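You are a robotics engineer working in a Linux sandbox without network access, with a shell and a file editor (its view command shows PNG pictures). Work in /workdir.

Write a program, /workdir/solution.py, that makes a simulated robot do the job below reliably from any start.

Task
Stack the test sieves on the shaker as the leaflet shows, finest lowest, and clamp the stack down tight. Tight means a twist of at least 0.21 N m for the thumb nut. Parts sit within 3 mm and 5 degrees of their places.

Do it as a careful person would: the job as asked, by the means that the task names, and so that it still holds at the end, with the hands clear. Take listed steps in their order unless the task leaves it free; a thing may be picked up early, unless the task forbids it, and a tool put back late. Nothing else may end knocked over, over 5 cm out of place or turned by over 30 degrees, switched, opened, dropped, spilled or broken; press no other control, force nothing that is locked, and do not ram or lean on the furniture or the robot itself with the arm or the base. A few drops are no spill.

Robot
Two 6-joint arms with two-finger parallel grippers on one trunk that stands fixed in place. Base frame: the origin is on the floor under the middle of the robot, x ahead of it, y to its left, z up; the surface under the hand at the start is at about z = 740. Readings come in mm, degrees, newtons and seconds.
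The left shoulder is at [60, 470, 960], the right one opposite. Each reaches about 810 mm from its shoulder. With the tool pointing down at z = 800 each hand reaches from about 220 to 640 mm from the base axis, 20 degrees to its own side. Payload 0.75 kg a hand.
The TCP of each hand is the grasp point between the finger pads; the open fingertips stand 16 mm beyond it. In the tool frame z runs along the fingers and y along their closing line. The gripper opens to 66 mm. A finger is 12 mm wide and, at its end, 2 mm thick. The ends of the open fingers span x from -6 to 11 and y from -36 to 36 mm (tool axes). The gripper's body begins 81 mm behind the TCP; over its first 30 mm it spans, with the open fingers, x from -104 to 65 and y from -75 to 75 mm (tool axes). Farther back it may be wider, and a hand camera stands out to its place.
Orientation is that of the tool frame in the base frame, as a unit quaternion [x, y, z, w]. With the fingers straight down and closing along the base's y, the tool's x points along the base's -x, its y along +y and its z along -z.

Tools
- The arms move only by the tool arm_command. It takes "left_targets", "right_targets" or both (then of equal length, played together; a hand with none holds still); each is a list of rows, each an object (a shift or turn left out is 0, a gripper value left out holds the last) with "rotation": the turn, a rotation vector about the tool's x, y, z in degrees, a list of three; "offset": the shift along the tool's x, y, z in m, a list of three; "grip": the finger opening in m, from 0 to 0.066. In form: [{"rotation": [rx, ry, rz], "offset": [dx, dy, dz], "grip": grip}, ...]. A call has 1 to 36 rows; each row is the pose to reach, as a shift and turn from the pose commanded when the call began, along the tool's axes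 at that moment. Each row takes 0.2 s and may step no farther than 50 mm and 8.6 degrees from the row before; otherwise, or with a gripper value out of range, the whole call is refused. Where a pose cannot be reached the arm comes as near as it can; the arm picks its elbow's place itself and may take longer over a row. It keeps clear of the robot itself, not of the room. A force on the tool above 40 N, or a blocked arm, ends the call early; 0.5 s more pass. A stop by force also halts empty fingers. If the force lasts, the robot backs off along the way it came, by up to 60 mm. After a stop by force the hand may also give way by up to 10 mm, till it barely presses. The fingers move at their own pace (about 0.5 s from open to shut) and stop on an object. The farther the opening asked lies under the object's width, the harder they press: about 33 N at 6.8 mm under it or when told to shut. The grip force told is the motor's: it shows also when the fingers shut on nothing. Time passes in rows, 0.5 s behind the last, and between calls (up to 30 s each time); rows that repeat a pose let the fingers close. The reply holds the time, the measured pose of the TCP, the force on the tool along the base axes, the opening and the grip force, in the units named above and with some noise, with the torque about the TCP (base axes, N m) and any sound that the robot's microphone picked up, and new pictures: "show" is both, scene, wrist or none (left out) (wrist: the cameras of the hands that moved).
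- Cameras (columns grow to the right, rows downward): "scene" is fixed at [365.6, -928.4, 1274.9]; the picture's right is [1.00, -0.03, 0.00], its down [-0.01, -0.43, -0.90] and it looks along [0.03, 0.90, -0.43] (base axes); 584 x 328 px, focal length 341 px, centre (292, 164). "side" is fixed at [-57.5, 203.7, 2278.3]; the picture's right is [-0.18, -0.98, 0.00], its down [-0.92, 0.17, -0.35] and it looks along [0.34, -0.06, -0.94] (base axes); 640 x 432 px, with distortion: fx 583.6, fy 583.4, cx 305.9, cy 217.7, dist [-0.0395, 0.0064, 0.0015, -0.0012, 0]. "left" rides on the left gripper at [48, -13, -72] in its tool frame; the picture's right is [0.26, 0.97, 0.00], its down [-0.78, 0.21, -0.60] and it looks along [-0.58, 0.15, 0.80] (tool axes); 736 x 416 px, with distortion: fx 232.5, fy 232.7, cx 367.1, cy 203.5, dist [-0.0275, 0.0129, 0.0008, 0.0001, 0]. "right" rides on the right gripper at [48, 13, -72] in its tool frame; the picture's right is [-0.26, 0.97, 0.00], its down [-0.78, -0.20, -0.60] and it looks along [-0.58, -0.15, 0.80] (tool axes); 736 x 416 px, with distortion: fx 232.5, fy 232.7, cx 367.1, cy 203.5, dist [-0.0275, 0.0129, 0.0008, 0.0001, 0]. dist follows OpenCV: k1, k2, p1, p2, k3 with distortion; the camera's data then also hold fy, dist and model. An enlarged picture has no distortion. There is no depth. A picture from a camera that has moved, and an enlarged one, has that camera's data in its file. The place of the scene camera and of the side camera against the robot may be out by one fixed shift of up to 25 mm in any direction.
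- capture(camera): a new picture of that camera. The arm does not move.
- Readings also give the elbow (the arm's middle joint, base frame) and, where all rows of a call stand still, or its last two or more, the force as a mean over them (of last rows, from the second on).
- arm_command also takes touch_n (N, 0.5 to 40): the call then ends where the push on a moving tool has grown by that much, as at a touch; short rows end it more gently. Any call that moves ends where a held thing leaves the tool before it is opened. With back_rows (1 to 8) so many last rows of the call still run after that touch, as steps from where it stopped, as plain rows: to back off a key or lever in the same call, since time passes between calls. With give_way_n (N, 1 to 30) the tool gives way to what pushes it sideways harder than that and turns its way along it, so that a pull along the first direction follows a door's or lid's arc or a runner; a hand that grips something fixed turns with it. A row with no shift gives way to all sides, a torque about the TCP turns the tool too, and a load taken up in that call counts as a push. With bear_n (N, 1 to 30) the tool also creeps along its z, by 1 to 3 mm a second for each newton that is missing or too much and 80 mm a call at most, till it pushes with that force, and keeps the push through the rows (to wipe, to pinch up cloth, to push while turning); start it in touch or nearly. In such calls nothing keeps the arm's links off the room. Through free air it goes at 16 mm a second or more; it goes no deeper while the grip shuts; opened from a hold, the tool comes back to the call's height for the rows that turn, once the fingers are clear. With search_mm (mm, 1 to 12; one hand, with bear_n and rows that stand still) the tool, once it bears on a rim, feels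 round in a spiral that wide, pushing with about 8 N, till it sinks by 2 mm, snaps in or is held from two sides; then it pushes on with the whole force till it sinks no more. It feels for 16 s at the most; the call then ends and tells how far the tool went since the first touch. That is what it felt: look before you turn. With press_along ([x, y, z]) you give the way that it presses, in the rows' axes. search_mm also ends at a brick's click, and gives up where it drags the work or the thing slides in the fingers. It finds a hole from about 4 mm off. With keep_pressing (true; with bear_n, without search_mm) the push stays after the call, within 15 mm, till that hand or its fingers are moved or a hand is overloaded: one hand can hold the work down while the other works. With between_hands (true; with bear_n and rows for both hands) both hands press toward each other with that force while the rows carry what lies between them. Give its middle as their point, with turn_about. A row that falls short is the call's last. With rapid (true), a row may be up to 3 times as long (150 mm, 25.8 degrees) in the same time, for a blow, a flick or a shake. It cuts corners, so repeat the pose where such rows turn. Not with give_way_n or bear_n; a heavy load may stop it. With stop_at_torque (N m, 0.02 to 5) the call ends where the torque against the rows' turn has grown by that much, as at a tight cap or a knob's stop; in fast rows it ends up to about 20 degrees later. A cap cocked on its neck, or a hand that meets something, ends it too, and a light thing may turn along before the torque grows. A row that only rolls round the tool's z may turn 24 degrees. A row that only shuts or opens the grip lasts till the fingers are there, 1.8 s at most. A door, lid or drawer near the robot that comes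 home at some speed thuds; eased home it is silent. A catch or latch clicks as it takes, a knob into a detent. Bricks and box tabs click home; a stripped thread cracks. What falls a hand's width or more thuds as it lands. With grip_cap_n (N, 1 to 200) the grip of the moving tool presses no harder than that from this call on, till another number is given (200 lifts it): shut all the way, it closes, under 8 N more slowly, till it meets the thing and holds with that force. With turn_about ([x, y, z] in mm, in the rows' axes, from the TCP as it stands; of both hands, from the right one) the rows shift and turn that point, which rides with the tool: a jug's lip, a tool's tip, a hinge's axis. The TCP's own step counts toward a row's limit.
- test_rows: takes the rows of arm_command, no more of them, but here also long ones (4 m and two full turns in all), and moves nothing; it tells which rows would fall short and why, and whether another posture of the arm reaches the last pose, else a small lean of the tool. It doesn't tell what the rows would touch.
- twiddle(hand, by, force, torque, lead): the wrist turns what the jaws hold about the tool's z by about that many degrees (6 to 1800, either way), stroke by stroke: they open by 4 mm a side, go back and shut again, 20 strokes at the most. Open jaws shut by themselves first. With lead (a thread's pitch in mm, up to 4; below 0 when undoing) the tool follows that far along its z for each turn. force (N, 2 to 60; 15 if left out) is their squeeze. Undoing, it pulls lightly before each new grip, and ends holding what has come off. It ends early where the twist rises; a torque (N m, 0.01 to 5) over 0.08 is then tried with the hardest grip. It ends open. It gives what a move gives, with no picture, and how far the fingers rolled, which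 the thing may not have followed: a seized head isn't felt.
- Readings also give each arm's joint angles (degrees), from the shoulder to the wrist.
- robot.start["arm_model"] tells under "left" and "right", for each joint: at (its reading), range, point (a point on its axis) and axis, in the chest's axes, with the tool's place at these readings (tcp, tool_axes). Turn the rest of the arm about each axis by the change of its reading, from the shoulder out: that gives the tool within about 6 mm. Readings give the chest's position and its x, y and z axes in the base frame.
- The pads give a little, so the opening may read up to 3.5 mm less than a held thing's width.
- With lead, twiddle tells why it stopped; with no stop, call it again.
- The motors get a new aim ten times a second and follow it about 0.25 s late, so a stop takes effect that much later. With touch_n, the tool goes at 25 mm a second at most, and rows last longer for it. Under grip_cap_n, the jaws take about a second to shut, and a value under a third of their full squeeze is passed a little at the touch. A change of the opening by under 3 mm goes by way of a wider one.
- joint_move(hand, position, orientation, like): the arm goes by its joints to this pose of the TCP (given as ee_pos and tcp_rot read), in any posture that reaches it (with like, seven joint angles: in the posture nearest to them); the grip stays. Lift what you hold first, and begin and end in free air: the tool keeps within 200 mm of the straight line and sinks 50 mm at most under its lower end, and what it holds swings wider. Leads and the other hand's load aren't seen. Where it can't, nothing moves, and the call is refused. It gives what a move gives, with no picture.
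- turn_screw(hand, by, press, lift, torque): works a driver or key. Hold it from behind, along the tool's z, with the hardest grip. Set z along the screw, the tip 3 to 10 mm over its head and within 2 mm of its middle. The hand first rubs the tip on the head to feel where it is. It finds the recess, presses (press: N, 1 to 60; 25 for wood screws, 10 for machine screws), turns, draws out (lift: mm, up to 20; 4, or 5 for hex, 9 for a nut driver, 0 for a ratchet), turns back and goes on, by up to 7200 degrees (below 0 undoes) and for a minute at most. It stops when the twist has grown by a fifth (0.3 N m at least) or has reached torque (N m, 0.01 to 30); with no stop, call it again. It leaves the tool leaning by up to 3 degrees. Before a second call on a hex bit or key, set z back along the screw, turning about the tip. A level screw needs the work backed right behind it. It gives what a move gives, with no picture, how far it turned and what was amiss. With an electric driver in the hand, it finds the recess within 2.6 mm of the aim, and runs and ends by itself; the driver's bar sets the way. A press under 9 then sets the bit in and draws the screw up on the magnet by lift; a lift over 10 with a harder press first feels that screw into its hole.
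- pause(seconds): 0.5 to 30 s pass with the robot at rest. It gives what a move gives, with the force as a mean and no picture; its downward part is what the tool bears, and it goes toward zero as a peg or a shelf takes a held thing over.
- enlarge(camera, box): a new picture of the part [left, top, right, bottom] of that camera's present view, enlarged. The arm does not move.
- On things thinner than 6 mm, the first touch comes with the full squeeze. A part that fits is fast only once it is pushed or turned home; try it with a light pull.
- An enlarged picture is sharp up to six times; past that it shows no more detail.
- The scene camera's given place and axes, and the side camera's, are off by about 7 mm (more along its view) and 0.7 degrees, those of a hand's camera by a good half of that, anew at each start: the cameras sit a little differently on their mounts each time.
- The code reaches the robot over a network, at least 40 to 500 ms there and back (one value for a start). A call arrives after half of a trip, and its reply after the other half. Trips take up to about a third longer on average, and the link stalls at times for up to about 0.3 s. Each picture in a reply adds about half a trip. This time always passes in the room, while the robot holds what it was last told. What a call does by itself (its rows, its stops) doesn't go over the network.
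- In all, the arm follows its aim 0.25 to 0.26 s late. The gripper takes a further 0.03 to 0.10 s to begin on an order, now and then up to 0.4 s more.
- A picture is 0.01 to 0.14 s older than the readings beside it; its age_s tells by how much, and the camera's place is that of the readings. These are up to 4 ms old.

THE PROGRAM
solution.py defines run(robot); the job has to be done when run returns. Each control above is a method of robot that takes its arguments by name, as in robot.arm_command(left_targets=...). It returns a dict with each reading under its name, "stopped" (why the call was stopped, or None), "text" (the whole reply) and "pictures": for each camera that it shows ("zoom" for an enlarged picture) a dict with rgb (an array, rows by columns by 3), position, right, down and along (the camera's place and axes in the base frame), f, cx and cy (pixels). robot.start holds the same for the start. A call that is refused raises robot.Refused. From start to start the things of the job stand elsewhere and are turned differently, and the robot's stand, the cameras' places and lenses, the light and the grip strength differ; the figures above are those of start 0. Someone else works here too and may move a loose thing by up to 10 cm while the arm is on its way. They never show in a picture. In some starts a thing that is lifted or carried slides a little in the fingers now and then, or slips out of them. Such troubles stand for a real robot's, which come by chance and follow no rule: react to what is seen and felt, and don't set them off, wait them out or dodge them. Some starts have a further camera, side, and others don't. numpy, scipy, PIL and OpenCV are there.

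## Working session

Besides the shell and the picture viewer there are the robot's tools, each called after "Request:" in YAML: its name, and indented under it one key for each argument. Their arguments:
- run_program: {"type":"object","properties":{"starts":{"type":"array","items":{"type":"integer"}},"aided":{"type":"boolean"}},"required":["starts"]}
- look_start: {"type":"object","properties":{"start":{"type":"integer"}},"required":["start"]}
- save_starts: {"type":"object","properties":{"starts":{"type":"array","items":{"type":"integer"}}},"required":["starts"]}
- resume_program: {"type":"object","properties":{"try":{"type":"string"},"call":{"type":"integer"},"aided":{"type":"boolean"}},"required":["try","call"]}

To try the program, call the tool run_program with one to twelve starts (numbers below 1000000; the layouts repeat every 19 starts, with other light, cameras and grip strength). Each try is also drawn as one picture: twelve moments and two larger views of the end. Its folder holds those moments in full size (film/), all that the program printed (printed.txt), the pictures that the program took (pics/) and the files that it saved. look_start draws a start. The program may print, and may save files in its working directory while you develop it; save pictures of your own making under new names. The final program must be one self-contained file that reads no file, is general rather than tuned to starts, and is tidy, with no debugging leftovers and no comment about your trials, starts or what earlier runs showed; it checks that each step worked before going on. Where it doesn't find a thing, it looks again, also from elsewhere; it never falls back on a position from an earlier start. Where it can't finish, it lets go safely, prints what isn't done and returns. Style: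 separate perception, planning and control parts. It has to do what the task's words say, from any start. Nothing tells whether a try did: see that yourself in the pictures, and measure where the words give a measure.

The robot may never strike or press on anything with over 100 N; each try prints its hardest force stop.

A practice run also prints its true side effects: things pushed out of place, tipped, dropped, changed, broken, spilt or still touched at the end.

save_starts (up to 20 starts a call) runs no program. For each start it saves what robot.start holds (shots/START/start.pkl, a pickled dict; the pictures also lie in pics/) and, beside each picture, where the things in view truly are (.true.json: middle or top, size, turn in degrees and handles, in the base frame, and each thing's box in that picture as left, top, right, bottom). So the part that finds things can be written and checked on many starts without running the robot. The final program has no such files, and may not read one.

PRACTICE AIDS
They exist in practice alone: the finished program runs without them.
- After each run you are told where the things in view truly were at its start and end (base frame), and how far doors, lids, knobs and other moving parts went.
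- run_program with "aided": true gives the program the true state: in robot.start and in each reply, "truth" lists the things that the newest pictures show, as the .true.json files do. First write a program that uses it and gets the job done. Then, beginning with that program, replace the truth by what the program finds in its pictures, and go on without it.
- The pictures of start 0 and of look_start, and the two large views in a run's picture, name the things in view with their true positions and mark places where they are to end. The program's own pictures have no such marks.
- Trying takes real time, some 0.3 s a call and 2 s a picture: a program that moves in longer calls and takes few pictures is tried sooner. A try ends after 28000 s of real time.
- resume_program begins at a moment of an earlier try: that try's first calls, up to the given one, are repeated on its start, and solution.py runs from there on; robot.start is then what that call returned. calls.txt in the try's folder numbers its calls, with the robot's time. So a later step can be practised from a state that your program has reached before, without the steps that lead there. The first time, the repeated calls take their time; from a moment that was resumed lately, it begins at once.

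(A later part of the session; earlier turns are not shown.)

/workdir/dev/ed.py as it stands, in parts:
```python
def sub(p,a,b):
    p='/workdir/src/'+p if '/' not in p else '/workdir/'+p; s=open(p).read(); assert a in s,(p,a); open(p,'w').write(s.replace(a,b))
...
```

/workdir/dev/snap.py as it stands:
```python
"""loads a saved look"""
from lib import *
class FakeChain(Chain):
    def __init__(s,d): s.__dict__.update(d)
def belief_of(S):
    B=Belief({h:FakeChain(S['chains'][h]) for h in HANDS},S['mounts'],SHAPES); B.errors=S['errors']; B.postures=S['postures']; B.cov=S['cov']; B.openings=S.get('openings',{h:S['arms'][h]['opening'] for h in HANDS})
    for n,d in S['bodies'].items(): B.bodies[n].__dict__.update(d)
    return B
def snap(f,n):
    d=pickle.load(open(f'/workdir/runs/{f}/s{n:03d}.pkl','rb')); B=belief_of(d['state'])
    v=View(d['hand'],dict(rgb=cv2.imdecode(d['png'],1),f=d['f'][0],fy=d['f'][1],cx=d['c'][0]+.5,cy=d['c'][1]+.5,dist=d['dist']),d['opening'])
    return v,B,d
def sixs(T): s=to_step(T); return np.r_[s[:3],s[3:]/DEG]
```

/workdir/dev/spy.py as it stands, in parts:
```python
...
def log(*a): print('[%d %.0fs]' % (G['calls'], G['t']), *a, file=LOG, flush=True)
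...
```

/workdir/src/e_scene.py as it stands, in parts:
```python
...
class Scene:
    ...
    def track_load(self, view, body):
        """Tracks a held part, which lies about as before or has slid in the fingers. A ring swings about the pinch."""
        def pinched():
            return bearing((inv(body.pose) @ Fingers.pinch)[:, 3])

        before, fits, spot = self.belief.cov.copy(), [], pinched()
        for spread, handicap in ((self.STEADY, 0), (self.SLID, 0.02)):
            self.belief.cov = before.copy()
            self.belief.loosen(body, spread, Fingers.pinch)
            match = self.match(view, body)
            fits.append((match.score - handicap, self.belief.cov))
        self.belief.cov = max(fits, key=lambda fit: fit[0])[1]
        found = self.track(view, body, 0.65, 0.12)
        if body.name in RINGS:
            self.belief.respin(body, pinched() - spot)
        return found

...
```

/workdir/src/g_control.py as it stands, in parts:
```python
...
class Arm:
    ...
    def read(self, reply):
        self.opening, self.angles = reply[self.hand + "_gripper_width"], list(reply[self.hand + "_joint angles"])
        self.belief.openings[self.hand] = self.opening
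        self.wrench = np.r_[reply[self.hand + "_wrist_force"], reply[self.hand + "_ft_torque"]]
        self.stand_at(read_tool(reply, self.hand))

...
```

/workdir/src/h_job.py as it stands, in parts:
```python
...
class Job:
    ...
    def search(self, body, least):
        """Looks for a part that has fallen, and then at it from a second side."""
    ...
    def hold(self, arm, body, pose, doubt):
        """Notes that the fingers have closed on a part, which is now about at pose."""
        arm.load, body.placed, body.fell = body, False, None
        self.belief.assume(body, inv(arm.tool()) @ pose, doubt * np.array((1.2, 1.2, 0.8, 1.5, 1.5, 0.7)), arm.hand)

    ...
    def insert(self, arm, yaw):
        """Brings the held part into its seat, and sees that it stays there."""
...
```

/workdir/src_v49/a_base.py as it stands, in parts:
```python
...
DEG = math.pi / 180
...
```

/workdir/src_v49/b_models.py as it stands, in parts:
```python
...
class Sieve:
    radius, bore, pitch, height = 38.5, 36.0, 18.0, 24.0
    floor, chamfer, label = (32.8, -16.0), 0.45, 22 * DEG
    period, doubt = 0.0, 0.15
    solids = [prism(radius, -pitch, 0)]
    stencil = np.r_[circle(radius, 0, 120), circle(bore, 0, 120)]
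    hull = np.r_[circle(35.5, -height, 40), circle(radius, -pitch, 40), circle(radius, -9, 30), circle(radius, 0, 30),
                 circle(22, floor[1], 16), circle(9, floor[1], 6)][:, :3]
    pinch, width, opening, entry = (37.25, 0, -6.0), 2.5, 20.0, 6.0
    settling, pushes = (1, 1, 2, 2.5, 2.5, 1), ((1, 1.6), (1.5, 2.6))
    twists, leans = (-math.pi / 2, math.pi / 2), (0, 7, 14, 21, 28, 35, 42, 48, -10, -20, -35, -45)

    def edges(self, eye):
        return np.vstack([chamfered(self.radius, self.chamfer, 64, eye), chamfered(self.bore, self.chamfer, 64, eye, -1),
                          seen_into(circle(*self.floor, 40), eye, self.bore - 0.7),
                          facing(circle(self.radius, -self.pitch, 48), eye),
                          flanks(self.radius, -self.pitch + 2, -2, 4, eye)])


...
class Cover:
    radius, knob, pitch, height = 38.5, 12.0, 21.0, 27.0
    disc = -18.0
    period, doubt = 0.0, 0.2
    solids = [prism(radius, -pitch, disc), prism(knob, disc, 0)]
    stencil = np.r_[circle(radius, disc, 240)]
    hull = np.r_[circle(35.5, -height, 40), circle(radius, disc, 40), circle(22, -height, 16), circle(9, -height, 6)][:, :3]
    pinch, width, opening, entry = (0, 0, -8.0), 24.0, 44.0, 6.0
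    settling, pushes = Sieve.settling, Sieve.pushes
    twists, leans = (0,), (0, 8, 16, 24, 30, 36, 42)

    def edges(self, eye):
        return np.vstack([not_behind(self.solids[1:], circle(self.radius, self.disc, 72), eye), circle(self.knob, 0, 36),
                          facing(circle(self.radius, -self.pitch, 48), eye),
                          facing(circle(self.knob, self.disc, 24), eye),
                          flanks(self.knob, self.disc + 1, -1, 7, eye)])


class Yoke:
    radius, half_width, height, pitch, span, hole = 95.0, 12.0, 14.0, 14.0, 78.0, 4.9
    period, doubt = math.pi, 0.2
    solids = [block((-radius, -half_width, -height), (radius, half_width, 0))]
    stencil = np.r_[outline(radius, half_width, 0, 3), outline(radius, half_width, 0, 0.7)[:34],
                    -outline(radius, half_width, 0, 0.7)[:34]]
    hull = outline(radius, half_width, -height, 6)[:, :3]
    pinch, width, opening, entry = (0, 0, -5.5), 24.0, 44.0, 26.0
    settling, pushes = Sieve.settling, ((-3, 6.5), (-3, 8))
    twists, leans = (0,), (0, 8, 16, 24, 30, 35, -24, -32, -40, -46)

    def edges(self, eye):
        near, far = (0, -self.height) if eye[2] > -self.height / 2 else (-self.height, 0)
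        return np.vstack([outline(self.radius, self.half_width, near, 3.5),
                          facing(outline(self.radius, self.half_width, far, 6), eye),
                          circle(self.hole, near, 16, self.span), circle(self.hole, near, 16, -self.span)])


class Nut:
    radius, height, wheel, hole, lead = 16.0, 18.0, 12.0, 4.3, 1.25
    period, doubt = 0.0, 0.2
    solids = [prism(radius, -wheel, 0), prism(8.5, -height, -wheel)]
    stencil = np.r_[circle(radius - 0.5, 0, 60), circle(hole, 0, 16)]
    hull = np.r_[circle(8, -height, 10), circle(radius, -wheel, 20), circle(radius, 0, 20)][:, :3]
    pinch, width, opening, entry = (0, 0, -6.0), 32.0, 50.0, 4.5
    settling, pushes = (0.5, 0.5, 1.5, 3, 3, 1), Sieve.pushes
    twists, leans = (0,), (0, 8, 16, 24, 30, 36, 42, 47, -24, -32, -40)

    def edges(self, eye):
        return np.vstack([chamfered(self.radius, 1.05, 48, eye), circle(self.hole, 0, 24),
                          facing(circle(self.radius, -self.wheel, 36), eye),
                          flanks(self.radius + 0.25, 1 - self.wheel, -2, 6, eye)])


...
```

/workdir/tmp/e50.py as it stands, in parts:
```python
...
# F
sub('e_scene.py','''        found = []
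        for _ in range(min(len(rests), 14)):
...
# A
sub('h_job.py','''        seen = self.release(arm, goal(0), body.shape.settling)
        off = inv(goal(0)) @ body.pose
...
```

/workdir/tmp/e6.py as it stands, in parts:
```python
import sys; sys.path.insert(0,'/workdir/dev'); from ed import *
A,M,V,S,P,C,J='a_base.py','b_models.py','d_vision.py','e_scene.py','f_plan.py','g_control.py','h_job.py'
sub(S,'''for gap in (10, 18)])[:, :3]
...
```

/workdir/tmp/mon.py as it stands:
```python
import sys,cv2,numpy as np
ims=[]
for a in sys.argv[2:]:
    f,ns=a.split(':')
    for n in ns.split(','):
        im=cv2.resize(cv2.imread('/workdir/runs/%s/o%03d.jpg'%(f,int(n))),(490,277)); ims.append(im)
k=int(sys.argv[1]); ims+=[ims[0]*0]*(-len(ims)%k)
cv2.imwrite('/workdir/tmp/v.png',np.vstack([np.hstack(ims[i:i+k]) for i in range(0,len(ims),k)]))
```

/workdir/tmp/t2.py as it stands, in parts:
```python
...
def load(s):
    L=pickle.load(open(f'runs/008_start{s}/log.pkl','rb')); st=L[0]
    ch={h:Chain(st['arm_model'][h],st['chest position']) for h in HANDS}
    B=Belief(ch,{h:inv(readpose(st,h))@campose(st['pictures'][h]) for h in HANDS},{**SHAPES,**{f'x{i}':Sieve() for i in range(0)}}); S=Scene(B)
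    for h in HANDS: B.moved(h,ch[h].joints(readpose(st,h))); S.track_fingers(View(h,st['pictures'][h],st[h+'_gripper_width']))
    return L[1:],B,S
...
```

```bash
cd /workdir; awk -F'[][ ]' '$2>=505 && $2<=560' runs/050_start116/log.txt | cut -c1-210 | head -120
```

```text
[505 930s]   look 147 right [306. 211. 513. 328.]
[505 930s]     track shaker OK sup 0.88 sh 0.20 sc 0.60 [-0.22 -0.24 -0.14  0.01  0.06  0.  ]
[505 930s]     track black FAIL sup 0.00 sh 0.00 sc -inf [ 0.  0.  0. -0.  0. -0.]
[505 930s]     track cover FAIL sup 0.69 sh 0.37 sc 0.43 [-0.1  -0.07 -0.49 -0.03 -0.06  0.01]
[505 930s]     track stud OK sup 0.74 sh 1.00 sc 0.53 [ 0.06  0.06 -0.02  0.02  0.02  0.03]
[505 930s]     track stud OK sup 1.00 sh 1.00 sc 0.76 [ 0.07  0.08 -0.02  0.01  0.02  0.01]
[505 930s]     track yoke OK sup 1.00 sh 0.86 sc 0.78 [ 2.12 -0.49 -1.14 -1.28  0.77 -0.08]
[507 934s]   dock [ -2.4   -3.27 -13.78  -0.25   0.34   0.02] -> [2.65 2.21 0.03 0.3  0.15 0.  ]
[508 934s]   look 148 left [118.   0. 736. 349.]
[508 934s]     track yoke OK sup 0.98 sh 0.34 sc 0.85 [-0.03 -0.06 -0.15  0.07 -0.18  0.06]
[508 934s]     track shaker OK sup 0.88 sh 0.06 sc 0.66 [-0.17  0.06  0.02  0.01  0.03 -0.01]
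[508 934s]     track black OK sup 0.95 sh 0.13 sc 0.77 [ 0.14  0.12  0.09  0.01  0.   -0.  ]
[508 934s]     track cover OK sup 1.00 sh 0.37 sc 0.75 [-0.15  0.35  0.68  0.01 -0.03  0.  ]
[508 934s]     track stud FAIL sup 0.00 sh 0.00 sc -inf [-0.  0.  0.  0.  0. -0.]
[508 934s]     track stud FAIL sup 0.00 sh 0.00 sc -inf [-0.  0.  0.  0.  0. -0.]
[509 934s]   look 149 right [299. 195. 508. 313.]
[509 934s]     track shaker OK sup 0.94 sh 0.23 sc 0.65 [ 0.06 -0.09  0.06 -0.03 -0.01  0.04]
[509 934s]     track black FAIL sup 0.67 sh 0.14 sc 0.39 [-0.12 -0.22  0.12  0.02 -0.01  0.02]
[509 934s]     track cover OK sup 0.82 sh 0.77 sc 0.53 [-0.14  0.06 -0.23 -0.08 -0.06  0.01]
[509 934s]     track stud OK sup 0.83 sh 1.00 sc 0.57 [ 0.03  0.07 -0.01  0.03  0.02  0.05]
[509 934s]     track stud OK sup 1.00 sh 1.00 sc 0.76 [ 0.07  0.05 -0.02  0.01  0.01 -0.  ]
[509 934s]     track yoke OK sup 1.00 sh 0.86 sc 0.77 [ 0.69 -0.42 -0.52  2.77 -0.07  0.14]
[511 939s]   dock [ 2.34  2.54 -0.77  0.18 -2.29 -0.06] -> [ 1.17 -1.11 -1.48 -0.25  0.22 -0.31]
[513 941s]   dock [ 1.17 -1.11 -1.48 -0.25  0.22 -0.31] -> [-0.88 -0.8   0.59 -0.24  0.07 -0.14]
[515 943s]   dock [-0.88 -0.8   0.59 -0.24  0.07 -0.14] -> [-0.25  0.2  -0.02 -0.24  0.22 -0.14]
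[516 943s]   look 150 left [120.   0. 736. 348.]
[516 943s]     track yoke OK sup 1.00 sh 0.33 sc 0.86 [-0.06  0.01  0.2  -0.04 -0.57  0.21]
[516 943s]     track shaker OK sup 0.88 sh 0.06 sc 0.72 [ 0.15 -0.    0.01 -0.   -0.02  0.01]
[516 943s]     track black OK sup 0.83 sh 0.17 sc 0.64 [-0.09  0.09  0.22  0.01 -0.01  0.  ]
[516 943s]     track cover OK sup 0.90 sh 0.44 sc 0.66 [ 0.03  0.29  0.35 -0.02  0.01  0.  ]
[516 943s]     track stud FAIL sup 0.00 sh 0.00 sc -inf [-0.  0.  0.  0.  0. -0.]
[516 943s]     track stud FAIL sup 0.00 sh 0.00 sc -inf [-0.  0.  0.  0.  0. -0.]
[517 943s]   look 151 right [303. 194. 506. 309.]
[517 943s]     track shaker OK sup 0.94 sh 0.24 sc 0.63 [ 0.08  0.02  0.04 -0.02  0.    0.05]
[517 943s]     track black FAIL sup 0.59 sh 0.17 sc 0.32 [-0.06 -0.15  0.04  0.01  0.    0.01]
[517 943s]     track cover OK sup 0.79 sh 0.81 sc 0.51 [-0.09  0.11 -0.06 -0.03 -0.06  0.02]
[517 943s]     track stud OK sup 0.89 sh 1.00 sc 0.63 [ 0.11  0.07 -0.03  0.01  0.    0.05]
[517 943s]     track stud OK sup 1.00 sh 1.00 sc 0.79 [ 0.    0.05 -0.01  0.01  0.01  0.03]
[517 943s]     track yoke OK sup 0.97 sh 0.86 sc 0.76 [ 0.75 -0.21 -0.4   3.56  0.59 -0.07]
[519 948s]   dock [-0.26 -0.14  1.12 -0.3  -3.29 -0.31] -> [ 1.87  0.37 -0.89  0.1   0.1   0.14]
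[521 950s]   dock [ 1.87  0.37 -0.89  0.1   0.1   0.14] -> [-0.65 -0.55 -0.22  0.02  0.19  0.06]
[523 952s]   dock [-0.65 -0.55 -0.22  0.02  0.19  0.06] -> [-0.51 -0.23 -0.1   0.02 -0.13  0.16]
[524 952s]   look 152 left [122.   0. 736. 347.]
[524 952s]     track yoke OK sup 0.98 sh 0.35 sc 0.85 [-0.08 -0.03 -0.68 -4.23 -0.22  0.09]
[524 952s]     track shaker OK sup 0.95 sh 0.07 sc 0.75 [ 0.22 -1.61 -0.02 -0.23 -0.03  0.03]
[524 952s]     track black OK sup 1.00 sh 0.16 sc 0.66 [-0.13 -0.31 -0.01  0.02 -0.01 -0.  ]
[524 952s]     track cover OK sup 1.00 sh 0.38 sc 0.67 [-0.07  0.32  0.1  -0.04  0.01 -0.  ]
[524 952s]     track stud FAIL sup 0.00 sh 0.00 sc -inf [ 0. -0.  0.  0. -0. -0.]
[524 952s]     track stud FAIL sup 0.00 sh 0.00 sc -inf [ 0. -0.  0.  0. -0. -0.]
[525 952s]   look 153 right [302. 194. 506. 309.]
[525 952s]     track shaker OK sup 0.93 sh 0.24 sc 0.63 [ 0.06 -0.15  0.03 -0.04 -0.01  0.03]
[525 952s]     track black FAIL sup 0.65 sh 0.18 sc 0.30 [-0.04 -0.08  0.03  0.01 -0.    0.01]
[525 952s]     track cover OK sup 0.82 sh 0.81 sc 0.55 [-0.03  0.11 -0.08 -0.   -0.06  0.03]
[525 952s]     track stud OK sup 0.82 sh 1.00 sc 0.59 [ 0.06  0.   -0.01  0.    0.    0.04]
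[525 952s]     track stud OK sup 1.00 sh 1.00 sc 0.77 [ 0.01  0.04 -0.01  0.01  0.01  0.02]
[525 952s]     track yoke OK sup 0.99 sh 0.87 sc 0.72 [-1.51  0.22  1.35 -1.92  0.41 -0.07]
[527 957s]   dock [-1.86  1.71  2.44  0.45  5.35  0.35] -> [ 1.22  0.52  0.43  0.1  -0.12  0.05]
[528 957s]   look 154 left [113.   0. 736. 352.]
[528 957s]     track yoke OK sup 1.00 sh 0.33 sc 0.86 [ 0.02 -0.1  -0.39  0.17  0.19 -0.04]
[528 957s]     track shaker OK sup 0.93 sh 0.05 sc 0.71 [-0. -0. -0. -0. -0. -0.]
[528 957s]     track black OK sup 0.79 sh 0.16 sc 0.64 [-0.05 -0.18  0.04  0.   -0.    0.  ]
[528 957s]     track cover OK sup 0.96 sh 0.38 sc 0.75 [-0.19  0.35  0.19 -0.01  0.01  0.01]
[528 957s]     track stud FAIL sup 0.00 sh 0.00 sc -inf [ 0. -0. -0. -0. -0.  0.]
[528 957s]     track stud FAIL sup 0.00 sh 0.00 sc -inf [ 0. -0. -0. -0. -0.  0.]
[529 957s]   look 155 right [301. 195. 507. 311.]
[529 957s]     track shaker OK sup 0.92 sh 0.24 sc 0.63 [ 0.02 -0.05  0.03 -0.03  0.01  0.04]
[529 957s]     track black FAIL sup 0.61 sh 0.17 sc 0.30 [-0.02 -0.12  0.   -0.    0.    0.01]
[529 957s]     track cover OK sup 0.80 sh 0.79 sc 0.53 [-0.09  0.09 -0.01  0.   -0.03  0.02]
[529 957s]     track stud OK sup 0.86 sh 1.00 sc 0.61 [ 0.09  0.05 -0.02  0.    0.    0.04]
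[529 957s]     track stud OK sup 1.00 sh 1.00 sc 0.75 [ 0.01  0.02 -0.    0.    0.    0.02]
[529 957s]     track yoke OK sup 0.98 sh 0.86 sc 0.76 [ 0.1  -0.37 -0.04  2.39 -0.4   0.16]
[531 961s]   dock [ 1.13  0.59  0.25 -0.14 -2.6  -0.03] -> [-0.06 -1.25 -3.25  0.02  0.65  0.07]
[533 964s]   dock [-0.06 -1.25 -3.25  0.02  0.65  0.07] -> [-0.32 -0.32 -0.23  0.11  0.73 -0.05]
[534 965s]   sink 6.2 [-0.14  0.26 -4.03  0.17  0.15 -0.28] F [ 7.3  -3.9  11.8   0.08  0.19  0.04] w 23.4
[535 969s]    REPLY arm_command stopped in row 2 (left hand): it sank and bears again, or is held from two sides; the commanded pose is now the measured one ['the left tool went since the first touch: [0.0, 0.7
[536 970s]   FEEL [ -0.25   0.55 -10.97]
[537 971s]   sink 12.5 [ -0.57  -0.09 -12.3    0.42   0.88  -0.23] F [ 5.3  -3.5  12.4   0.27  0.32  0.03] w 23.4
[538 972s]   sink 12.3 [ -0.22   0.08 -11.98   0.66   0.97   0.01] F [ 0.4   0.8  18.    0.27  0.43 -0.03] w 23.4
[539 974s]  LOWER yoke False
[539 974s]  watcher left 
[541 977s]   look 156 left [116.   0. 736. 351.]
[541 977s]     track yoke OK sup 1.00 sh 0.32 sc 0.85 [ 1.24 -0.03 -0.5   0.09 10.79 -0.72]
[541 977s]     track shaker OK sup 1.00 sh 0.06 sc 0.80 [-0.1   0.24 -0.01  0.04  0.01  0.01]
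[541 977s]     track black OK sup 0.77 sh 0.17 sc 0.58 [-0.22 -0.02  0.12 -0.01 -0.03  0.  ]
[541 977s]     track cover OK sup 0.94 sh 0.37 sc 0.73 [ 0.24 -0.06 -0.11  0.01  0.    0.  ]
[541 977s]     track stud FAIL sup 0.00 sh 0.00 sc -inf [-0.  0.  0.  0.  0. -0.]
[541 977s]     track stud FAIL sup 0.00 sh 0.00 sc -inf [-0.  0.  0.  0.  0. -0.]
[542 977s]   look 157 right [278. 199. 526. 339.]
[542 977s]     track shaker OK sup 0.96 sh 0.24 sc 0.75 [ 0.49  0.21 -0.11 -0.13 -0.01 -0.1 ]
[542 977s]     track black OK sup 0.79 sh 0.43 sc 0.52 [-0.58 -0.39  0.42  0.02 -0.01 -0.01]
[542 977s]     track cover OK sup 0.90 sh 1.00 sc 0.60 [-0.26  0.3  -0.71 -0.18 -0.04  0.02]
[542 977s]     track stud OK sup 0.97 sh 1.00 sc 0.83 [-0.07 -0.12  0.05 -0.02 -0.02 -0.07]
[542 977s]     track stud OK sup 0.92 sh 0.33 sc 0.67 [-0.03  0.    0.    0.    0.01  0.  ]
[542 977s]     track yoke OK sup 0.98 sh 0.79 sc 0.72 [ 0.73 -0.11  1.18 -2.54  0.36 -0.13]
[543 980s] TROUBLE Stopped('something holds up the left arm')
[544 980s]   look 158 left None
[544 980s]     track yoke OK sup 1.00 sh 0.33 sc 0.83 [-0.07  0.09 -0.08 -0.   -0.4  -0.09]
[545 983s]    REPLY arm_command stopped in row 4 (left hand): the force on the tool passed its limit at 40 N (the readings are from after the stop); the commanded pose is now the measured one ['stops so far: 1,
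[545 983s] TROUBLE in recover Stopped('the left arm stopped: stopped in row 4 (left hand): the force on the tool passed its limit at 40 N (the readings are from after the stop); the commanded pose is now the me
[546 984s]    REPLY joint_move None ['stops so far: 1, the hardest at 40 N']
[547 984s]   look 159 left None
[547 984s]     track yoke OK sup 1.00 sh 0.33 sc 0.84 [ 0.32 -0.1  -1.29  0.4   2.32 -0.08]
[548 987s]    REPLY arm_command stopped in row 4 (left hand): the force on the tool passed its limit at 40 N (the readings are from after the stop); the commanded pose is now the measured one ['stops so far: 2,
[548 987s] TROUBLE in recover Stopped('the left arm stopped: stopped in row 4 (left hand): the force on the tool passed its limit at 40 N (the readings are from after the stop); the commanded pose is now the me
[549 988s]    REPLY joint_move None ['stops so far: 2, the hardest at 40 N']
[550 988s]   look 160 left None
[550 988s]     track yoke OK sup 1.00 sh 0.33 sc 0.82 [ 0.23  0.09 -0.53  0.04  1.96  0.21]
[551 991s]    REPLY arm_command None ['stops so far: 2, the hardest at 40 N']
[551 991s]  set_down left 
[551 991s]  park right
[552 996s]    REPLY arm_command None ['stops so far: 2, the hardest at 40 N']
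[553 1009s]    REPLY arm_command stopped in row 6 (left hand): the force on the tool passed its limit at 40 N (the readings are from after the stop); the commanded pose is now the measured one ['stops so far: 3
[553 1009s] TROUBLE in recover Stopped('the left arm stopped: stopped in row 6 (left hand): the force on the tool passed its limit at 40 N (the readings are from after the stop); the commanded pose is now the m
[554 1010s]    REPLY joint_move None ['stops so far: 3, the hardest at 40 N']
[555 1010s]   look 161 left None
[555 1010s]     track yoke OK sup 0.92 sh 0.35 sc 0.70 [ 0.71  0.52 -4.99  0.25  1.91 -6.27]
[556 1013s]    REPLY arm_command stopped in row 4 (left hand): the held thing left the tool; the commanded pose is now the measured one ['stops so far: 3, the hardest at 40 N', 'stopped in row 4 (left hand): th
[556 1013s] TROUBLE in recover Stopped('the left arm stopped: stopped in row 4 (left hand): the held thing left the tool; the commanded pose is now the measured one')
[557 1014s]    REPLY joint_move None ['stops so far: 3, the hardest at 40 N']
[558 1014s]   look 162 left None
```

```bash
cd /workdir; for r in 039 040 041 042 043 044 045 046 047 049 050; do echo -n "$r: "; cat runs/${r}_start*/log.txt 2>/dev/null | grep -E "LOWER (yoke|first|second)" | sed 's/.*LOWER//; s/first //; s/second //' | sort | uniq -c | tr '\n' ';'; echo; done
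cat > tmp/roll.py <<'E'
import re,glob,numpy as np
for f in sorted(glob.glob('/workdir/runs/0[45]*_start*/log.txt')):
    L=open(f).read().split('\n'); on=False; out=[]; hand=None
    for l in L:
        if ' insert ' in l: on=True; out=[]; holder=l.split()[3]
        m=re.search(r'look \d+ (\w+)',l)
        if m: hand=m[1]
        m=re.search(r'track yoke OK.*\[(.*)\]',l)
        if on and m: out.append((hand!=holder,float(m[1].split()[3])))
        if 'LOWER yoke' in l:
            if max(abs(x) for _,x in out[2:])>1.5 or 'False' in l: print(f.split('/')[3],l.split()[-1],' '.join(('w' if w else '')+'%.1f'%x for w,x in out))
            out=[(0,0),(0,0)]
        if 'release' in l: on=False
E
python tmp/roll.py
```

```text
039:      16  nut True;      8  yoke True;
040: 
041:      18  nut True;      1  yoke False;     10  yoke True;
042: 
043:      10  nut True;      6  yoke True;
044:      14  nut True;      7  yoke True;
045:      20  nut True;     13  yoke True;
046:      18  nut True;      9  yoke True;
047:       8  nut True;      5  yoke True;
049:       8  nut True;     11  yoke True;
050:       6  nut True;      2  yoke False;      8  yoke True;
041_start108 False -0.6 w-1.2 -0.1 w-0.4 0.1 w-0.2 -0.0 w0.1
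041_start110 True 0.1 w1.2 0.0 w-1.5 0.1 w-0.2
044_start11 True -0.6 w0.5 0.1 w-2.0 0.1 w-0.3 0.8 w-0.8
044_start14 True 0.2 w-2.8 0.2 w1.3 0.7 w1.7 -0.1 w2.7 -0.2 w2.5 -1.8 w-4.4
044_start2 True 0.4 w-0.5 0.3 w-0.4 0.6 w2.1 0.1 w3.7 -4.5 w-2.1 1.4 w1.3
045_start116 True 0.4 0.2 w1.1 0.4 w3.0 -3.9 w-1.7 0.1 w2.3 0.3 w1.9
046_start127 True -2.9 w2.7 -0.6 w0.5 -2.0 w1.5
049_start116 True 0.3 0.7 w1.3 0.5 w1.6
049_start116 True 0.1 w0.2 0.3 w-1.0 0.1 w3.2 -0.1 w4.0 -5.0 w-2.0 0.2 w2.8
049_start124 True -0.7 w-1.8 0.0 w1.5 0.0 w0.5 -0.1 w2.3
049_start124 True -0.8 w-1.4 -0.0 w0.8 -0.0 w2.3 -0.0 w1.6
049_start128 True 1.4 w0.5 0.1 w-1.2 0.6 w1.1 -0.3 w1.5
050_start1003 False 0.4 w-1.1 -0.1 w-1.0 0.2 w-0.3
050_start116 True 0.0 0.0 w-1.2 0.1 w2.2 0.1 w3.5 -3.6 w-1.9 0.2 w1.7
050_start116 False 0.1 w0.2 0.3 w-1.3 0.1 w2.8 -0.0 w3.6 -4.2 w-1.9 0.2 w2.4
050_start116 True 0.4 0.1 w1.8 -0.0 w-1.7 0.1 w-2.1
050_start124 True 0.1 w-1.2 0.2 w0.6 0.1 w1.1 0.0 w1.9
050_start124 True 0.5 w-0.5 0.1 w-0.3 0.2 w1.7
```

```bash
cd /workdir; python tmp/mon.py 2 050_start116:149,151,152,153
```

```text
(no output)
```

View /workdir/tmp/v.png

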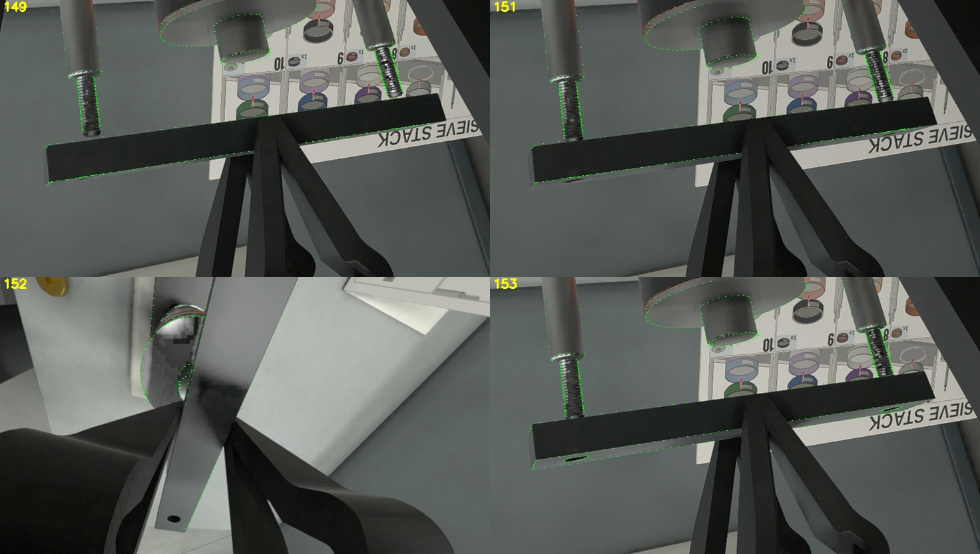

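```bash
cd /workdir; cat > tmp/roll2.py <<'E'
import sys,glob,re,pickle; sys.path.insert(0,'/workdir/dev')
from snap import *
for f in sorted(glob.glob('/workdir/runs/04[4-9]_start*/log.txt')+glob.glob('/workdir/runs/050_start*/log.txt')):
    run=f.split('/')[3]; L=open(f).read().split('\n'); seq=[]; n=None; on=False; first=None
    for l in L:
        m=re.search(r'look (\d+) (\w+)',l)
        if m: n=int(m[1])
        if ' pick yoke' in l: on=True; seq=[]
        if on and 'track yoke' in l and n not in seq: seq.append(n)
        if on and 'LOWER yoke' in l:
            out=[]
            for k in seq:
                try: d=pickle.load(open(f'/workdir/runs/{run}/s{k:03d}.pkl','rb'))
                except Exception: continue
                b=d['state']['bodies']['yoke']
                if b['holder']:
                    R=b['pose'][:3,:3]; s=np.sign(R[1,1])
                    out.append((R[1,2]/DEG,s*R[1,0]/DEG))   # tool y in the yoke's axes
            if out: print(run,l.split()[-1][0],'roll',' '.join('%.1f'%a for a,_ in out[:9]),'| yaw',' '.join('%.1f'%a for _,a in [out[0],out[1],out[-1]]))
            on=False
E
python tmp/roll2.py | cut -c1-130
```

```text
044_start0 T roll -0.2 -0.5 -0.1 0.1 0.2 -0.4 -0.4 -0.4 -0.3 | yaw 0.2 0.4 0.2
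044_start1 T roll -0.5 -0.5 0.4 -0.5 -0.3 -0.7 -0.7 | yaw 0.5 0.0 0.1
044_start11 T roll 0.9 0.8 0.7 1.2 1.3 -0.4 -0.4 -0.6 0.1 | yaw 0.1 0.0 0.5
044_start12 T roll 0.2 0.3 0.5 0.0 0.2 -0.5 -0.4 | yaw 0.0 0.3 0.2
044_start14 T roll -0.0 -0.0 0.1 -2.1 -2.0 -1.1 -0.6 1.0 0.9 | yaw 0.3 0.3 0.2
044_start2 T roll 0.2 0.6 0.9 0.6 0.8 0.5 0.7 2.4 2.4 | yaw -0.2 -0.3 -0.1
044_start36 T roll -0.3 -0.2 -0.3 -1.8 -1.7 -0.6 -0.7 | yaw -0.1 0.0 0.1
045_start114 T roll -0.1 -0.3 -0.2 -0.0 0.0 -0.4 -0.3 -0.2 0.2 | yaw 0.1 0.2 0.1
045_start115 T roll -0.3 -0.0 -0.2 -0.1 0.1 -0.1 0.0 | yaw 0.1 0.0 -0.0
045_start116 T roll 0.4 0.7 1.0 1.0 1.1 2.0 2.3 5.2 1.7 | yaw -0.5 -0.5 -0.1
045_start117 T roll -0.1 -0.4 0.8 0.4 0.4 -0.2 -0.2 -0.2 -0.2 | yaw -0.3 -0.1 -0.0
045_start118 T roll 0.1 0.8 1.3 0.6 0.9 0.3 0.6 | yaw 0.1 -0.1 -0.1
045_start119 T roll 0.5 1.1 1.2 1.2 1.2 0.2 0.2 | yaw 0.1 0.2 0.0
045_start119 T roll 0.3 1.0 1.5 1.5 1.6 0.3 0.4 | yaw 0.2 -0.0 -0.0
045_start120 T roll 0.3 -0.3 1.0 0.6 1.1 0.5 0.8 | yaw -0.1 0.3 0.2
045_start121 T roll -0.1 0.2 0.3 0.1 0.1 -0.0 0.0 0.0 0.3 | yaw 0.1 0.3 0.2
045_start121 T roll 0.1 -0.0 -0.1 -0.4 -0.5 -0.1 -0.1 | yaw 0.0 0.1 0.0
045_start122 T roll 0.4 0.4 0.3 0.5 0.5 0.2 0.1 | yaw 0.1 0.4 0.3
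045_start123 T roll -0.2 0.5 1.3 0.7 1.0 0.6 1.0 | yaw -0.3 -0.1 -0.1
045_start123 T roll -0.0 -0.4 -0.6 -0.2 -0.4 0.1 0.1 | yaw -0.2 0.0 -0.2
046_start124 T roll -0.1 -0.0 -0.6 -0.4 -0.3 0.6 0.6 | yaw -0.2 -0.4 -0.2
046_start125 T roll 0.1 0.3 0.5 1.0 1.1 0.2 0.2 0.1 0.0 | yaw -0.0 -0.1 -0.3
046_start126 T roll -0.3 -0.3 -0.2 -0.0 -0.1 -0.3 -0.4 | yaw 0.2 0.3 0.2
046_start127 T roll -0.5 -0.7 -3.0 -0.4 -0.6 -0.3 -1.8 | yaw -0.5 -0.0 -0.3
046_start128 T roll 0.2 0.1 0.2 0.2 0.2 1.1 1.5 | yaw -0.2 0.0 -0.1
046_start129 T roll 0.1 0.2 0.2 0.6 0.5 -0.3 -0.2 -0.4 -0.4 | yaw -0.1 0.3 0.0
046_start130 T roll -0.1 0.1 0.0 -0.2 -0.2 -0.5 -0.4 -0.4 -0.4 | yaw 0.3 0.3 0.3
046_start131 T roll -0.5 -0.1 0.1 0.5 0.6 -0.3 -0.5 | yaw 0.3 0.0 0.3
046_start132 T roll -0.4 -0.6 -0.4 0.1 0.1 0.5 0.5 | yaw 0.1 0.1 -0.1
047_start115 T roll -0.2 0.1 0.3 0.3 0.4 -0.0 0.0 | yaw 0.1 -0.0 0.1
047_start122 T roll -0.3 -0.3 -0.3 -0.1 -0.1 -0.4 -0.5 -0.4 -0.4 | yaw 0.1 0.2 0.2
047_start122 T roll 0.0 0.0 -0.1 0.2 0.2 -0.2 -0.2 | yaw -0.1 -0.1 0.0
047_start126 T roll -0.3 -0.3 0.3 0.4 0.3 -0.2 -0.2 | yaw 0.3 0.3 0.1
047_start127 T roll -0.6 -1.1 -3.4 -0.7 -1.0 -0.6 -0.8 | yaw -0.3 -0.1 -0.3
049_start1003 T roll -0.2 -0.8 1.1 -0.0 0.8 0.1 0.7 | yaw 0.0 0.0 -0.0
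049_start116 T roll 0.4 0.6 0.8 0.8 1.3 2.4 2.7 | yaw -0.1 -0.2 0.1
049_start116 T roll 0.1 0.2 0.2 0.6 0.8 -0.0 0.0 2.6 2.5 | yaw -0.3 -0.2 -0.4
049_start124 T roll -0.1 0.2 0.4 2.2 2.2 1.0 1.0 0.5 0.6 | yaw 0.2 -0.2 -0.1
049_start124 T roll 0.0 -0.4 -0.1 1.3 1.3 0.6 0.6 -1.4 -1.3 | yaw 0.2 -0.0 -0.1
049_start128 T roll -0.1 1.0 1.1 1.1 1.2 1.6 1.9 | yaw -0.1 -0.1 -0.1
049_start128 T roll -0.2 -0.2 1.0 1.3 1.3 0.5 1.0 2.0 1.8 | yaw -0.6 -0.3 -0.0
049_start131 T roll -0.2 0.3 0.0 0.2 0.5 -0.0 0.2 -0.2 -0.0 | yaw 0.4 0.1 -0.0
049_start131 T roll -0.2 0.0 0.1 0.2 0.2 -0.2 -0.1 -0.3 -0.3 | yaw 0.1 -0.1 -0.1
049_start132 T roll -0.1 -0.3 -0.2 -0.0 0.0 0.3 0.3 | yaw 0.1 0.0 0.1
049_start132 T roll -0.1 -0.0 -0.1 0.3 0.3 0.6 0.6 | yaw 0.1 0.0 -0.2
050_start1003 F roll 0.1 1.0 1.3 0.7 0.7 -0.3 -0.2 | yaw -0.2 -0.1 -0.1
050_start1003 T roll -0.1 1.0 -0.5 0.4 0.2 0.5 0.4 0.5 0.3 | yaw -0.0 0.0 0.0
050_start116 T roll 0.3 0.9 0.9 0.9 0.9 -0.2 -0.1 1.7 1.6 | yaw -0.2 -0.4 -0.4
050_start116 F roll -0.0 0.1 0.2 0.6 0.8 -0.3 -0.3 2.0 2.0 | yaw -0.6 -0.5 -0.6
050_start116 T roll -0.0 0.7 0.4 0.4 0.3 -1.3 -1.2 0.1 0.1 | yaw -0.4 -0.5 -0.1
050_start124 T roll -0.3 -0.6 -0.7 0.4 0.4 -0.1 -0.1 -0.9 -0.9 | yaw 0.1 -0.0 -0.1
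050_start124 T roll 0.0 -0.3 -0.5 -0.1 -0.1 0.2 0.2 | yaw 0.2 0.0 -0.1
050_start131 T roll -0.2 0.1 0.0 0.1 0.3 -0.3 -0.2 -0.4 -0.3 | yaw -0.0 0.1 -0.0
050_start131 T roll -0.2 -0.5 -0.4 0.1 0.3 -0.4 -0.3 -0.4 -0.3 | yaw 0.1 0.1 -0.1
```

```bash
cd /workdir; for r in 050_start1003 041_start108; do n=$(grep -n "LOWER yoke False" runs/$r/log.txt | head -1 | cut -d: -f1); sed -n "$((n-22)),$((n+60))p" runs/$r/log.txt | grep -vE "track (black|cover|shaker|stud)|look" | cut -c1-190; echo; done
```

```text
[502 700s]     track yoke OK sup 1.00 sh 0.72 sc 0.76 [ 1.67 -0.08 -0.2  -1.04  0.1   0.08]
[504 703s]   dock [-0.4   0.23 -9.49 -0.43  1.31 -0.17] -> [-0.62 -2.71  2.08  0.03 -0.27  0.27]
[505 703s]     track yoke OK sup 1.00 sh 0.35 sc 0.87 [-0.02 -0.07 -0.06  0.2  -0.13  0.08]
[506 703s]     track yoke OK sup 0.99 sh 0.69 sc 0.75 [ 0.12 -0.17 -0.46 -0.26  0.03  0.14]
[508 705s]   dock [ 0.2  -1.67  0.65 -0.02 -0.21  0.11] -> [-0.86 -1.08 -0.42 -0.27 -0.07 -0.19]
[510 707s]   dock [-0.86 -1.08 -0.42 -0.27 -0.07 -0.19] -> [-0.32 -1.18 -0.71 -0.44  0.14 -0.  ]
[512 708s]   dock [-0.32 -1.18 -0.71 -0.44  0.14 -0.  ] -> [-0.3   0.5   0.73 -0.11 -0.15  0.19]
[513 709s]   sink 5.3 [ 0.28  2.04 -3.33  0.55  0.02  0.09] F [ 7.7  -4.    8.    0.33  0.17  0.09] w 23.3
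[514 726s]    REPLY arm_command None ['the left tool went since the first touch: [3.5, -0.9, -0.6]']
[515 727s]   FEEL [ 3.7  -0.75 -0.48]
[516 728s]  LOWER yoke False
[516 728s]  watcher left 
[518 731s]     track yoke OK sup 1.00 sh 0.36 sc 0.84 [ 0.06  0.01  0.69 -0.18 -1.28  0.14]
[519 731s]     track yoke OK sup 1.00 sh 0.65 sc 0.78 [ 2.24  0.15  0.06  0.2  -0.06 -0.  ]
[521 733s]   dock [-3.25  1.72 -3.97 -0.56  0.28 -0.63] -> [-0.94 -1.25  0.38 -0.2  -0.08  0.29]
[523 735s]   dock [-0.94 -1.25  0.38 -0.2  -0.08  0.29] -> [-0.33 -0.47  1.75 -0.45  0.11  0.13]
[524 735s]     track yoke OK sup 0.98 sh 0.37 sc 0.83 [-0.59  0.06  0.46  1.39  0.03  0.01]
[525 735s]     track yoke OK sup 1.00 sh 0.66 sc 0.77 [ 0.22  0.85 -0.93 -0.55 -0.06 -0.04]
[527 737s]   dock [ 1.07  1.68  1.63 -0.28 -0.79  0.33] -> [-0.9  -1.05 -0.53 -0.02  0.24 -0.12]
[529 739s]   dock [-0.9  -1.05 -0.53 -0.02  0.24 -0.12] -> [ 0.2  -0.58 -0.68 -0.    0.2  -0.19]
[530 739s]   sink 6.7 [-0.84  1.66 -3.55  0.68  0.09  0.33] F [ 8.5  -3.6   7.6   0.34  0.17  0.02] w 23.3
[531 746s]    REPLY arm_command stopped in row 2 (left hand): it sank and bears again, or is held from two sides; the commanded pose is now the measured one ['the left tool went since the fi
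[532 747s]   FEEL [  1.78   2.81 -25.96]
[532 747s]  LOWER yoke True
[532 747s]  release yoke [ 1.79 -2.2   0.1   1.02  1.64 -0.4 ]
[535 749s]     track yoke OK sup 0.98 sh 0.67 sc 0.83 [ 0.64  0.08  2.42 -1.41 -0.37  0.03]
[535 749s]  rests True [ 0.25 -0.13  2.05 -1.2  -0.41  0.04]
[535 749s] TROUBLE Trouble('the yoke does not sit in its place')
[535 749s]  stack yoke
[535 749s]  park right
[538 764s]     adopt yoke [540.05  89.46 970.18] sc 0.85
[538 764s]  FALLEN yoke [540.07  89.37 963.18] tilt 1 0.63
[540 772s]     track yoke OK sup 0.99 sh 0.92 sc 0.82 [-0.85  1.19  1.05  0.53 -0.72  0.48]
[542 776s]     track yoke OK sup 1.00 sh 0.67 sc 0.82 [-0.71 -1.27  0.81 -0.28  0.13  0.15]
[542 776s]  park left

[380 486s]   dock [-1.94 -0.89 -0.53  0.11 -0.35  0.17] -> [ 0.18  0.21 -0.29  0.29 -0.08 -0.02]
[381 486s]     track yoke OK sup 1.00 sh 0.38 sc 0.90 [ 0.26 -0.01  0.13 -0.    0.42  0.08]
[382 486s]     track yoke OK sup 0.99 sh 0.54 sc 0.72 [ 0.19 -0.18 -1.44  0.08 -0.76 -0.14]
[384 488s]   dock [ 1.73  0.87  1.01 -0.15 -0.17  0.33] -> [-1.29 -0.55  0.79 -0.57 -0.46  0.08]
[386 490s]   dock [-1.29 -0.55  0.79 -0.57 -0.46  0.08] -> [-0.17 -0.24 -0.8  -0.25 -0.42  0.4 ]
[387 491s]   sink 6.8 [ 0.42  0.97 -3.3   0.45 -0.07  0.02] F [10.1  -4.5   8.7   0.21  0.2   0.08] w 23.7
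[388 494s]    REPLY arm_command stopped in row 2 (left hand): it sank and bears again, or is held from two sides; the commanded pose is now the measured one ['the left tool went since the fi
[389 495s]   FEEL [  1.55   0.37 -20.8 ]
[390 496s]   sink 6.0 [-0.66  0.16 -5.92  0.4   0.42 -0.08] F [10.6  -5.2   6.    0.18  0.22  0.07] w 23.7
[391 497s]   sink 6.4 [-0.19  0.04 -6.29  0.29  0.14  0.11] F [ 7.9  -2.1   9.3   0.31  0.33  0.02] w 23.4
[392 498s]  LOWER yoke False
[392 498s]  watcher left 
[394 501s]     track yoke OK sup 1.00 sh 0.38 sc 0.88 [ 0.28 -0.02  0.41  0.05 -0.03  0.24]
[395 501s]     track yoke OK sup 1.00 sh 0.61 sc 0.75 [ 0.51 -0.37  0.4   0.2  -0.52  0.04]
[397 503s]   dock [-1.35 -1.46 -1.36 -0.71 -0.94 -0.27] -> [-1.76 -0.97 -1.05  0.08 -0.19 -0.14]
[399 505s]   dock [-1.76 -0.97 -1.05  0.08 -0.19 -0.14] -> [ 0.17 -0.06  0.66 -0.   -0.13  0.27]
[400 506s]   sink 5.3 [-0.82 -0.21 -1.17  0.63 -0.21 -0.36] F [ 5.9  -3.8   0.5   0.    0.2  -0.08] w 23.5
[401 507s]   sink 24.7 [-0.79  0.48 -2.27  0.21  0.33 -0.05] F [ 9.1  -5.8   5.3   0.31  0.09 -0.01] w 23.5
[401 507s]  LOWER yoke True
[401 507s]  release yoke [-0.   -1.44  1.27 -0.    0.83  0.14]
[404 509s]     track yoke OK sup 0.97 sh 0.90 sc 0.81 [0.08 0.11 0.75 0.81 0.61 0.15]
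[404 509s]  rests True [-0.03  0.1   0.63  0.43  0.54  0.13]
[404 509s]  stack second nut
[404 509s] MOVE second nut  right twist 0 lean 30 spin 15 turn 30 cost 2.7 None 0.3s
[404 509s]  pick second nut right
[404 509s]  park left
[407 518s]     track second nut OK sup 1.00 sh 1.00 sc 0.84 [ 0.16  0.35 -0.02  0.02 -0.04  0.01]
[409 520s]   dock [  0.84   0.58 -21.96   0.61  -0.44   0.17] -> [ 0.19 -0.8  -5.83 -0.51  0.09  0.06]
[410 520s]     track second nut OK sup 1.00 sh 1.00 sc 0.86 [ 0.01  0.08 -0.    0.   -0.02  0.  ]
[412 521s]   dock [-0.12 -0.45 -5.46 -0.65  0.21  0.1 ] -> [ 0.55 -0.16 -0.15 -0.88  0.24 -0.08]
[413 522s]   sink 17.1 [ 0.6   0.99  0.99  0.07 -0.18  0.05] F [ 0.6   0.1   3.4  -0.08  0.05 -0.02] w 50.0
[416 524s]     track second nut OK sup 1.00 sh 0.74 sc 0.84 [ 0.06 -1.19  0.21 -0.41 -0.23  0.01]
[416 524s]  insert right 
[417 529s]  watcher right 
[419 533s]     track second nut OK sup 0.97 sh 0.75 sc 0.79 [-0.44 -0.15 -0.02 -0.    0.26  0.  ]
[419 533s]     track yoke OK sup 0.95 sh 0.71 sc 0.67 [ 0.35 -1.27  1.14  0.08  0.2  -0.47]
[420 533s]     track yoke OK sup 0.98 sh 0.33 sc 0.74 [-0.78  0.34  0.71  0.03  0.18 -0.12]
[420 533s]     track second nut OK sup 0.92 sh 0.61 sc 0.75 [ 0.31 -0.04 -1.75 -0.15  0.01 -0.01]
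[420 533s]  watcher right 
[422 536s]     track second nut OK sup 0.97 sh 0.75 sc 0.79 [-0.4  -0.15  0.35  0.24 -0.12 -0.01]
```

```bash
cd /workdir; cat > tmp/e51.py <<'E'
import sys; sys.path.insert(0,'/workdir/dev')
from ed import *
sub('b_models.py','''    pinch, width, opening, entry = (37.25, 0, -6.0), 2.5, 20.0, 6.0''','''    pinch, width, opening, entry, play = (37.25, 0, -6.0), 2.5, 20.0, 6.0, 1.0''')
sub('b_models.py','''    pinch, width, opening, entry = (0, 0, -8.0), 24.0, 44.0, 6.0''','''    pinch, width, opening, entry, play = (0, 0, -8.0), 24.0, 44.0, 6.0, 1.0''')
sub('b_models.py','''    pinch, width, opening, entry = (0, 0, -5.5), 24.0, 44.0, 26.0''','''    pinch, width, opening, entry = (0, 0, -5.5), 24.0, 44.0, 26.0
    play = np.array([1, 1, 1, 0.25, 1, 0.5])  # its flat sides lie square against the pads''')
sub('b_models.py','''    pinch, width, opening, entry = (0, 0, -6.0), 32.0, 50.0, 4.5''','''    pinch, width, opening, entry, play = (0, 0, -6.0), 32.0, 50.0, 4.5, 1.0''')
sub('e_scene.py','''((self.STEADY, 0), (self.SLID, 0.02))''','''((np.multiply(self.STEADY, body.shape.play), 0), (self.SLID, 0.02))''')
sub('h_job.py','''doubt * np.array((1.2, 1.2, 0.8, 1.5, 1.5, 0.7)), arm.hand)''','''doubt * body.shape.play * np.array((1.2, 1.2, 0.8, 1.5, 1.5, 0.7)), arm.hand)''')
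E
python tmp/e51.py; sed -n 30,60p src/b_models.py; python dev/build.py spy.py; du -sh runs; df -h . | tail -1
```

```text
def seen_into(edge, eye, radius):
    """The part of a sunken edge that shows through the round opening at z = 0."""
    share = -edge[:, 2:3] / (eye[2] - edge[:, 2:3])
    return edge[norm(edge[:, :2] + share * (eye[:2] - edge[:, :2]), axis=1) < radius]


def not_behind(solids, edge, eye):
    for solid in solids:
        edge = edge[~hidden_by(solid, edge[:, :3], eye, -0.5)]
    return edge


def flanks(radius, low, high, count, eye, y=0.0):
    """The two outlines of an upright cylinder."""
    reach = math.hypot(eye[0], eye[1] - y)
    if reach < radius + 0.25 * abs(eye[2] - high):
        return np.zeros((0, 6))
    a = math.atan2(eye[1] - y, eye[0]) + np.array([-1, 1]) * math.acos(radius / reach)
    return np.vstack([line((u, v, low), (u, v, high), count)
                      for u, v in zip(radius * np.cos(a), y + radius * np.sin(a))])


def chamfered(radius, size, count, eye, outward=1):
    """The top edge of a wall, outside (1) or inside (-1), where its chamfer shows."""
    low, high = circle(radius, -size, count), circle(radius - outward * size, 0, count)
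    normal = np.c_[outward * low[:, :2] / radius, np.ones(count)]
    return np.where((((eye - low[:, :3]) * normal).sum(1) > 0)[:, None], low, high)


class Sieve:
2536 lines
18G	runs
/dev/vda        252G   20G   62G  24% /
```

```bash
cd /workdir; for s in 131 124 1003 116; do stat -c "%n %y" runs/050_start$s/s001.pkl runs/050_start$s/log.txt runs/050_start$s/film.png; tail -1 runs/050_start$s/log.txt; done; uptime; free -m
```

```text
runs/050_start131/s001.pkl 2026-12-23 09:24:14.529867160 +0000
runs/050_start131/log.txt 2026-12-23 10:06:07.763017469 +0000
runs/050_start131/film.png 1970-01-01 00:00:00.000000000 +0000
[1019 2030s] END cpu 242
runs/050_start124/s001.pkl 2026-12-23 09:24:13.949858184 +0000
runs/050_start124/log.txt 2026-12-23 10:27:23.013063616 +0000
runs/050_start124/film.png 1970-01-01 00:00:00.000000000 +0000
[1615 2925s] END cpu 781
runs/050_start1003/s001.pkl 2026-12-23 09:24:13.593146426 +0000
runs/050_start1003/log.txt 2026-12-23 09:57:53.260377083 +0000
runs/050_start1003/film.png 1970-01-01 00:00:00.000000000 +0000
[938 1478s] END cpu 239
runs/050_start116/s001.pkl 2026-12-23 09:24:14.946603215 +0000
runs/050_start116/log.txt 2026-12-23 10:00:56.640425924 +0000
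runs/050_start116/film.png 1970-01-01 00:00:00.000000000 +0000
[870 1752s] END cpu 267
 10:32:14 up 17:07,  0 users,  load average: 0.04, 0.19, 0.28
               total        used        free      shared  buff/cache   available
Mem:            3984         426        2805          13        1048        3557
Swap:              0           0           0
```

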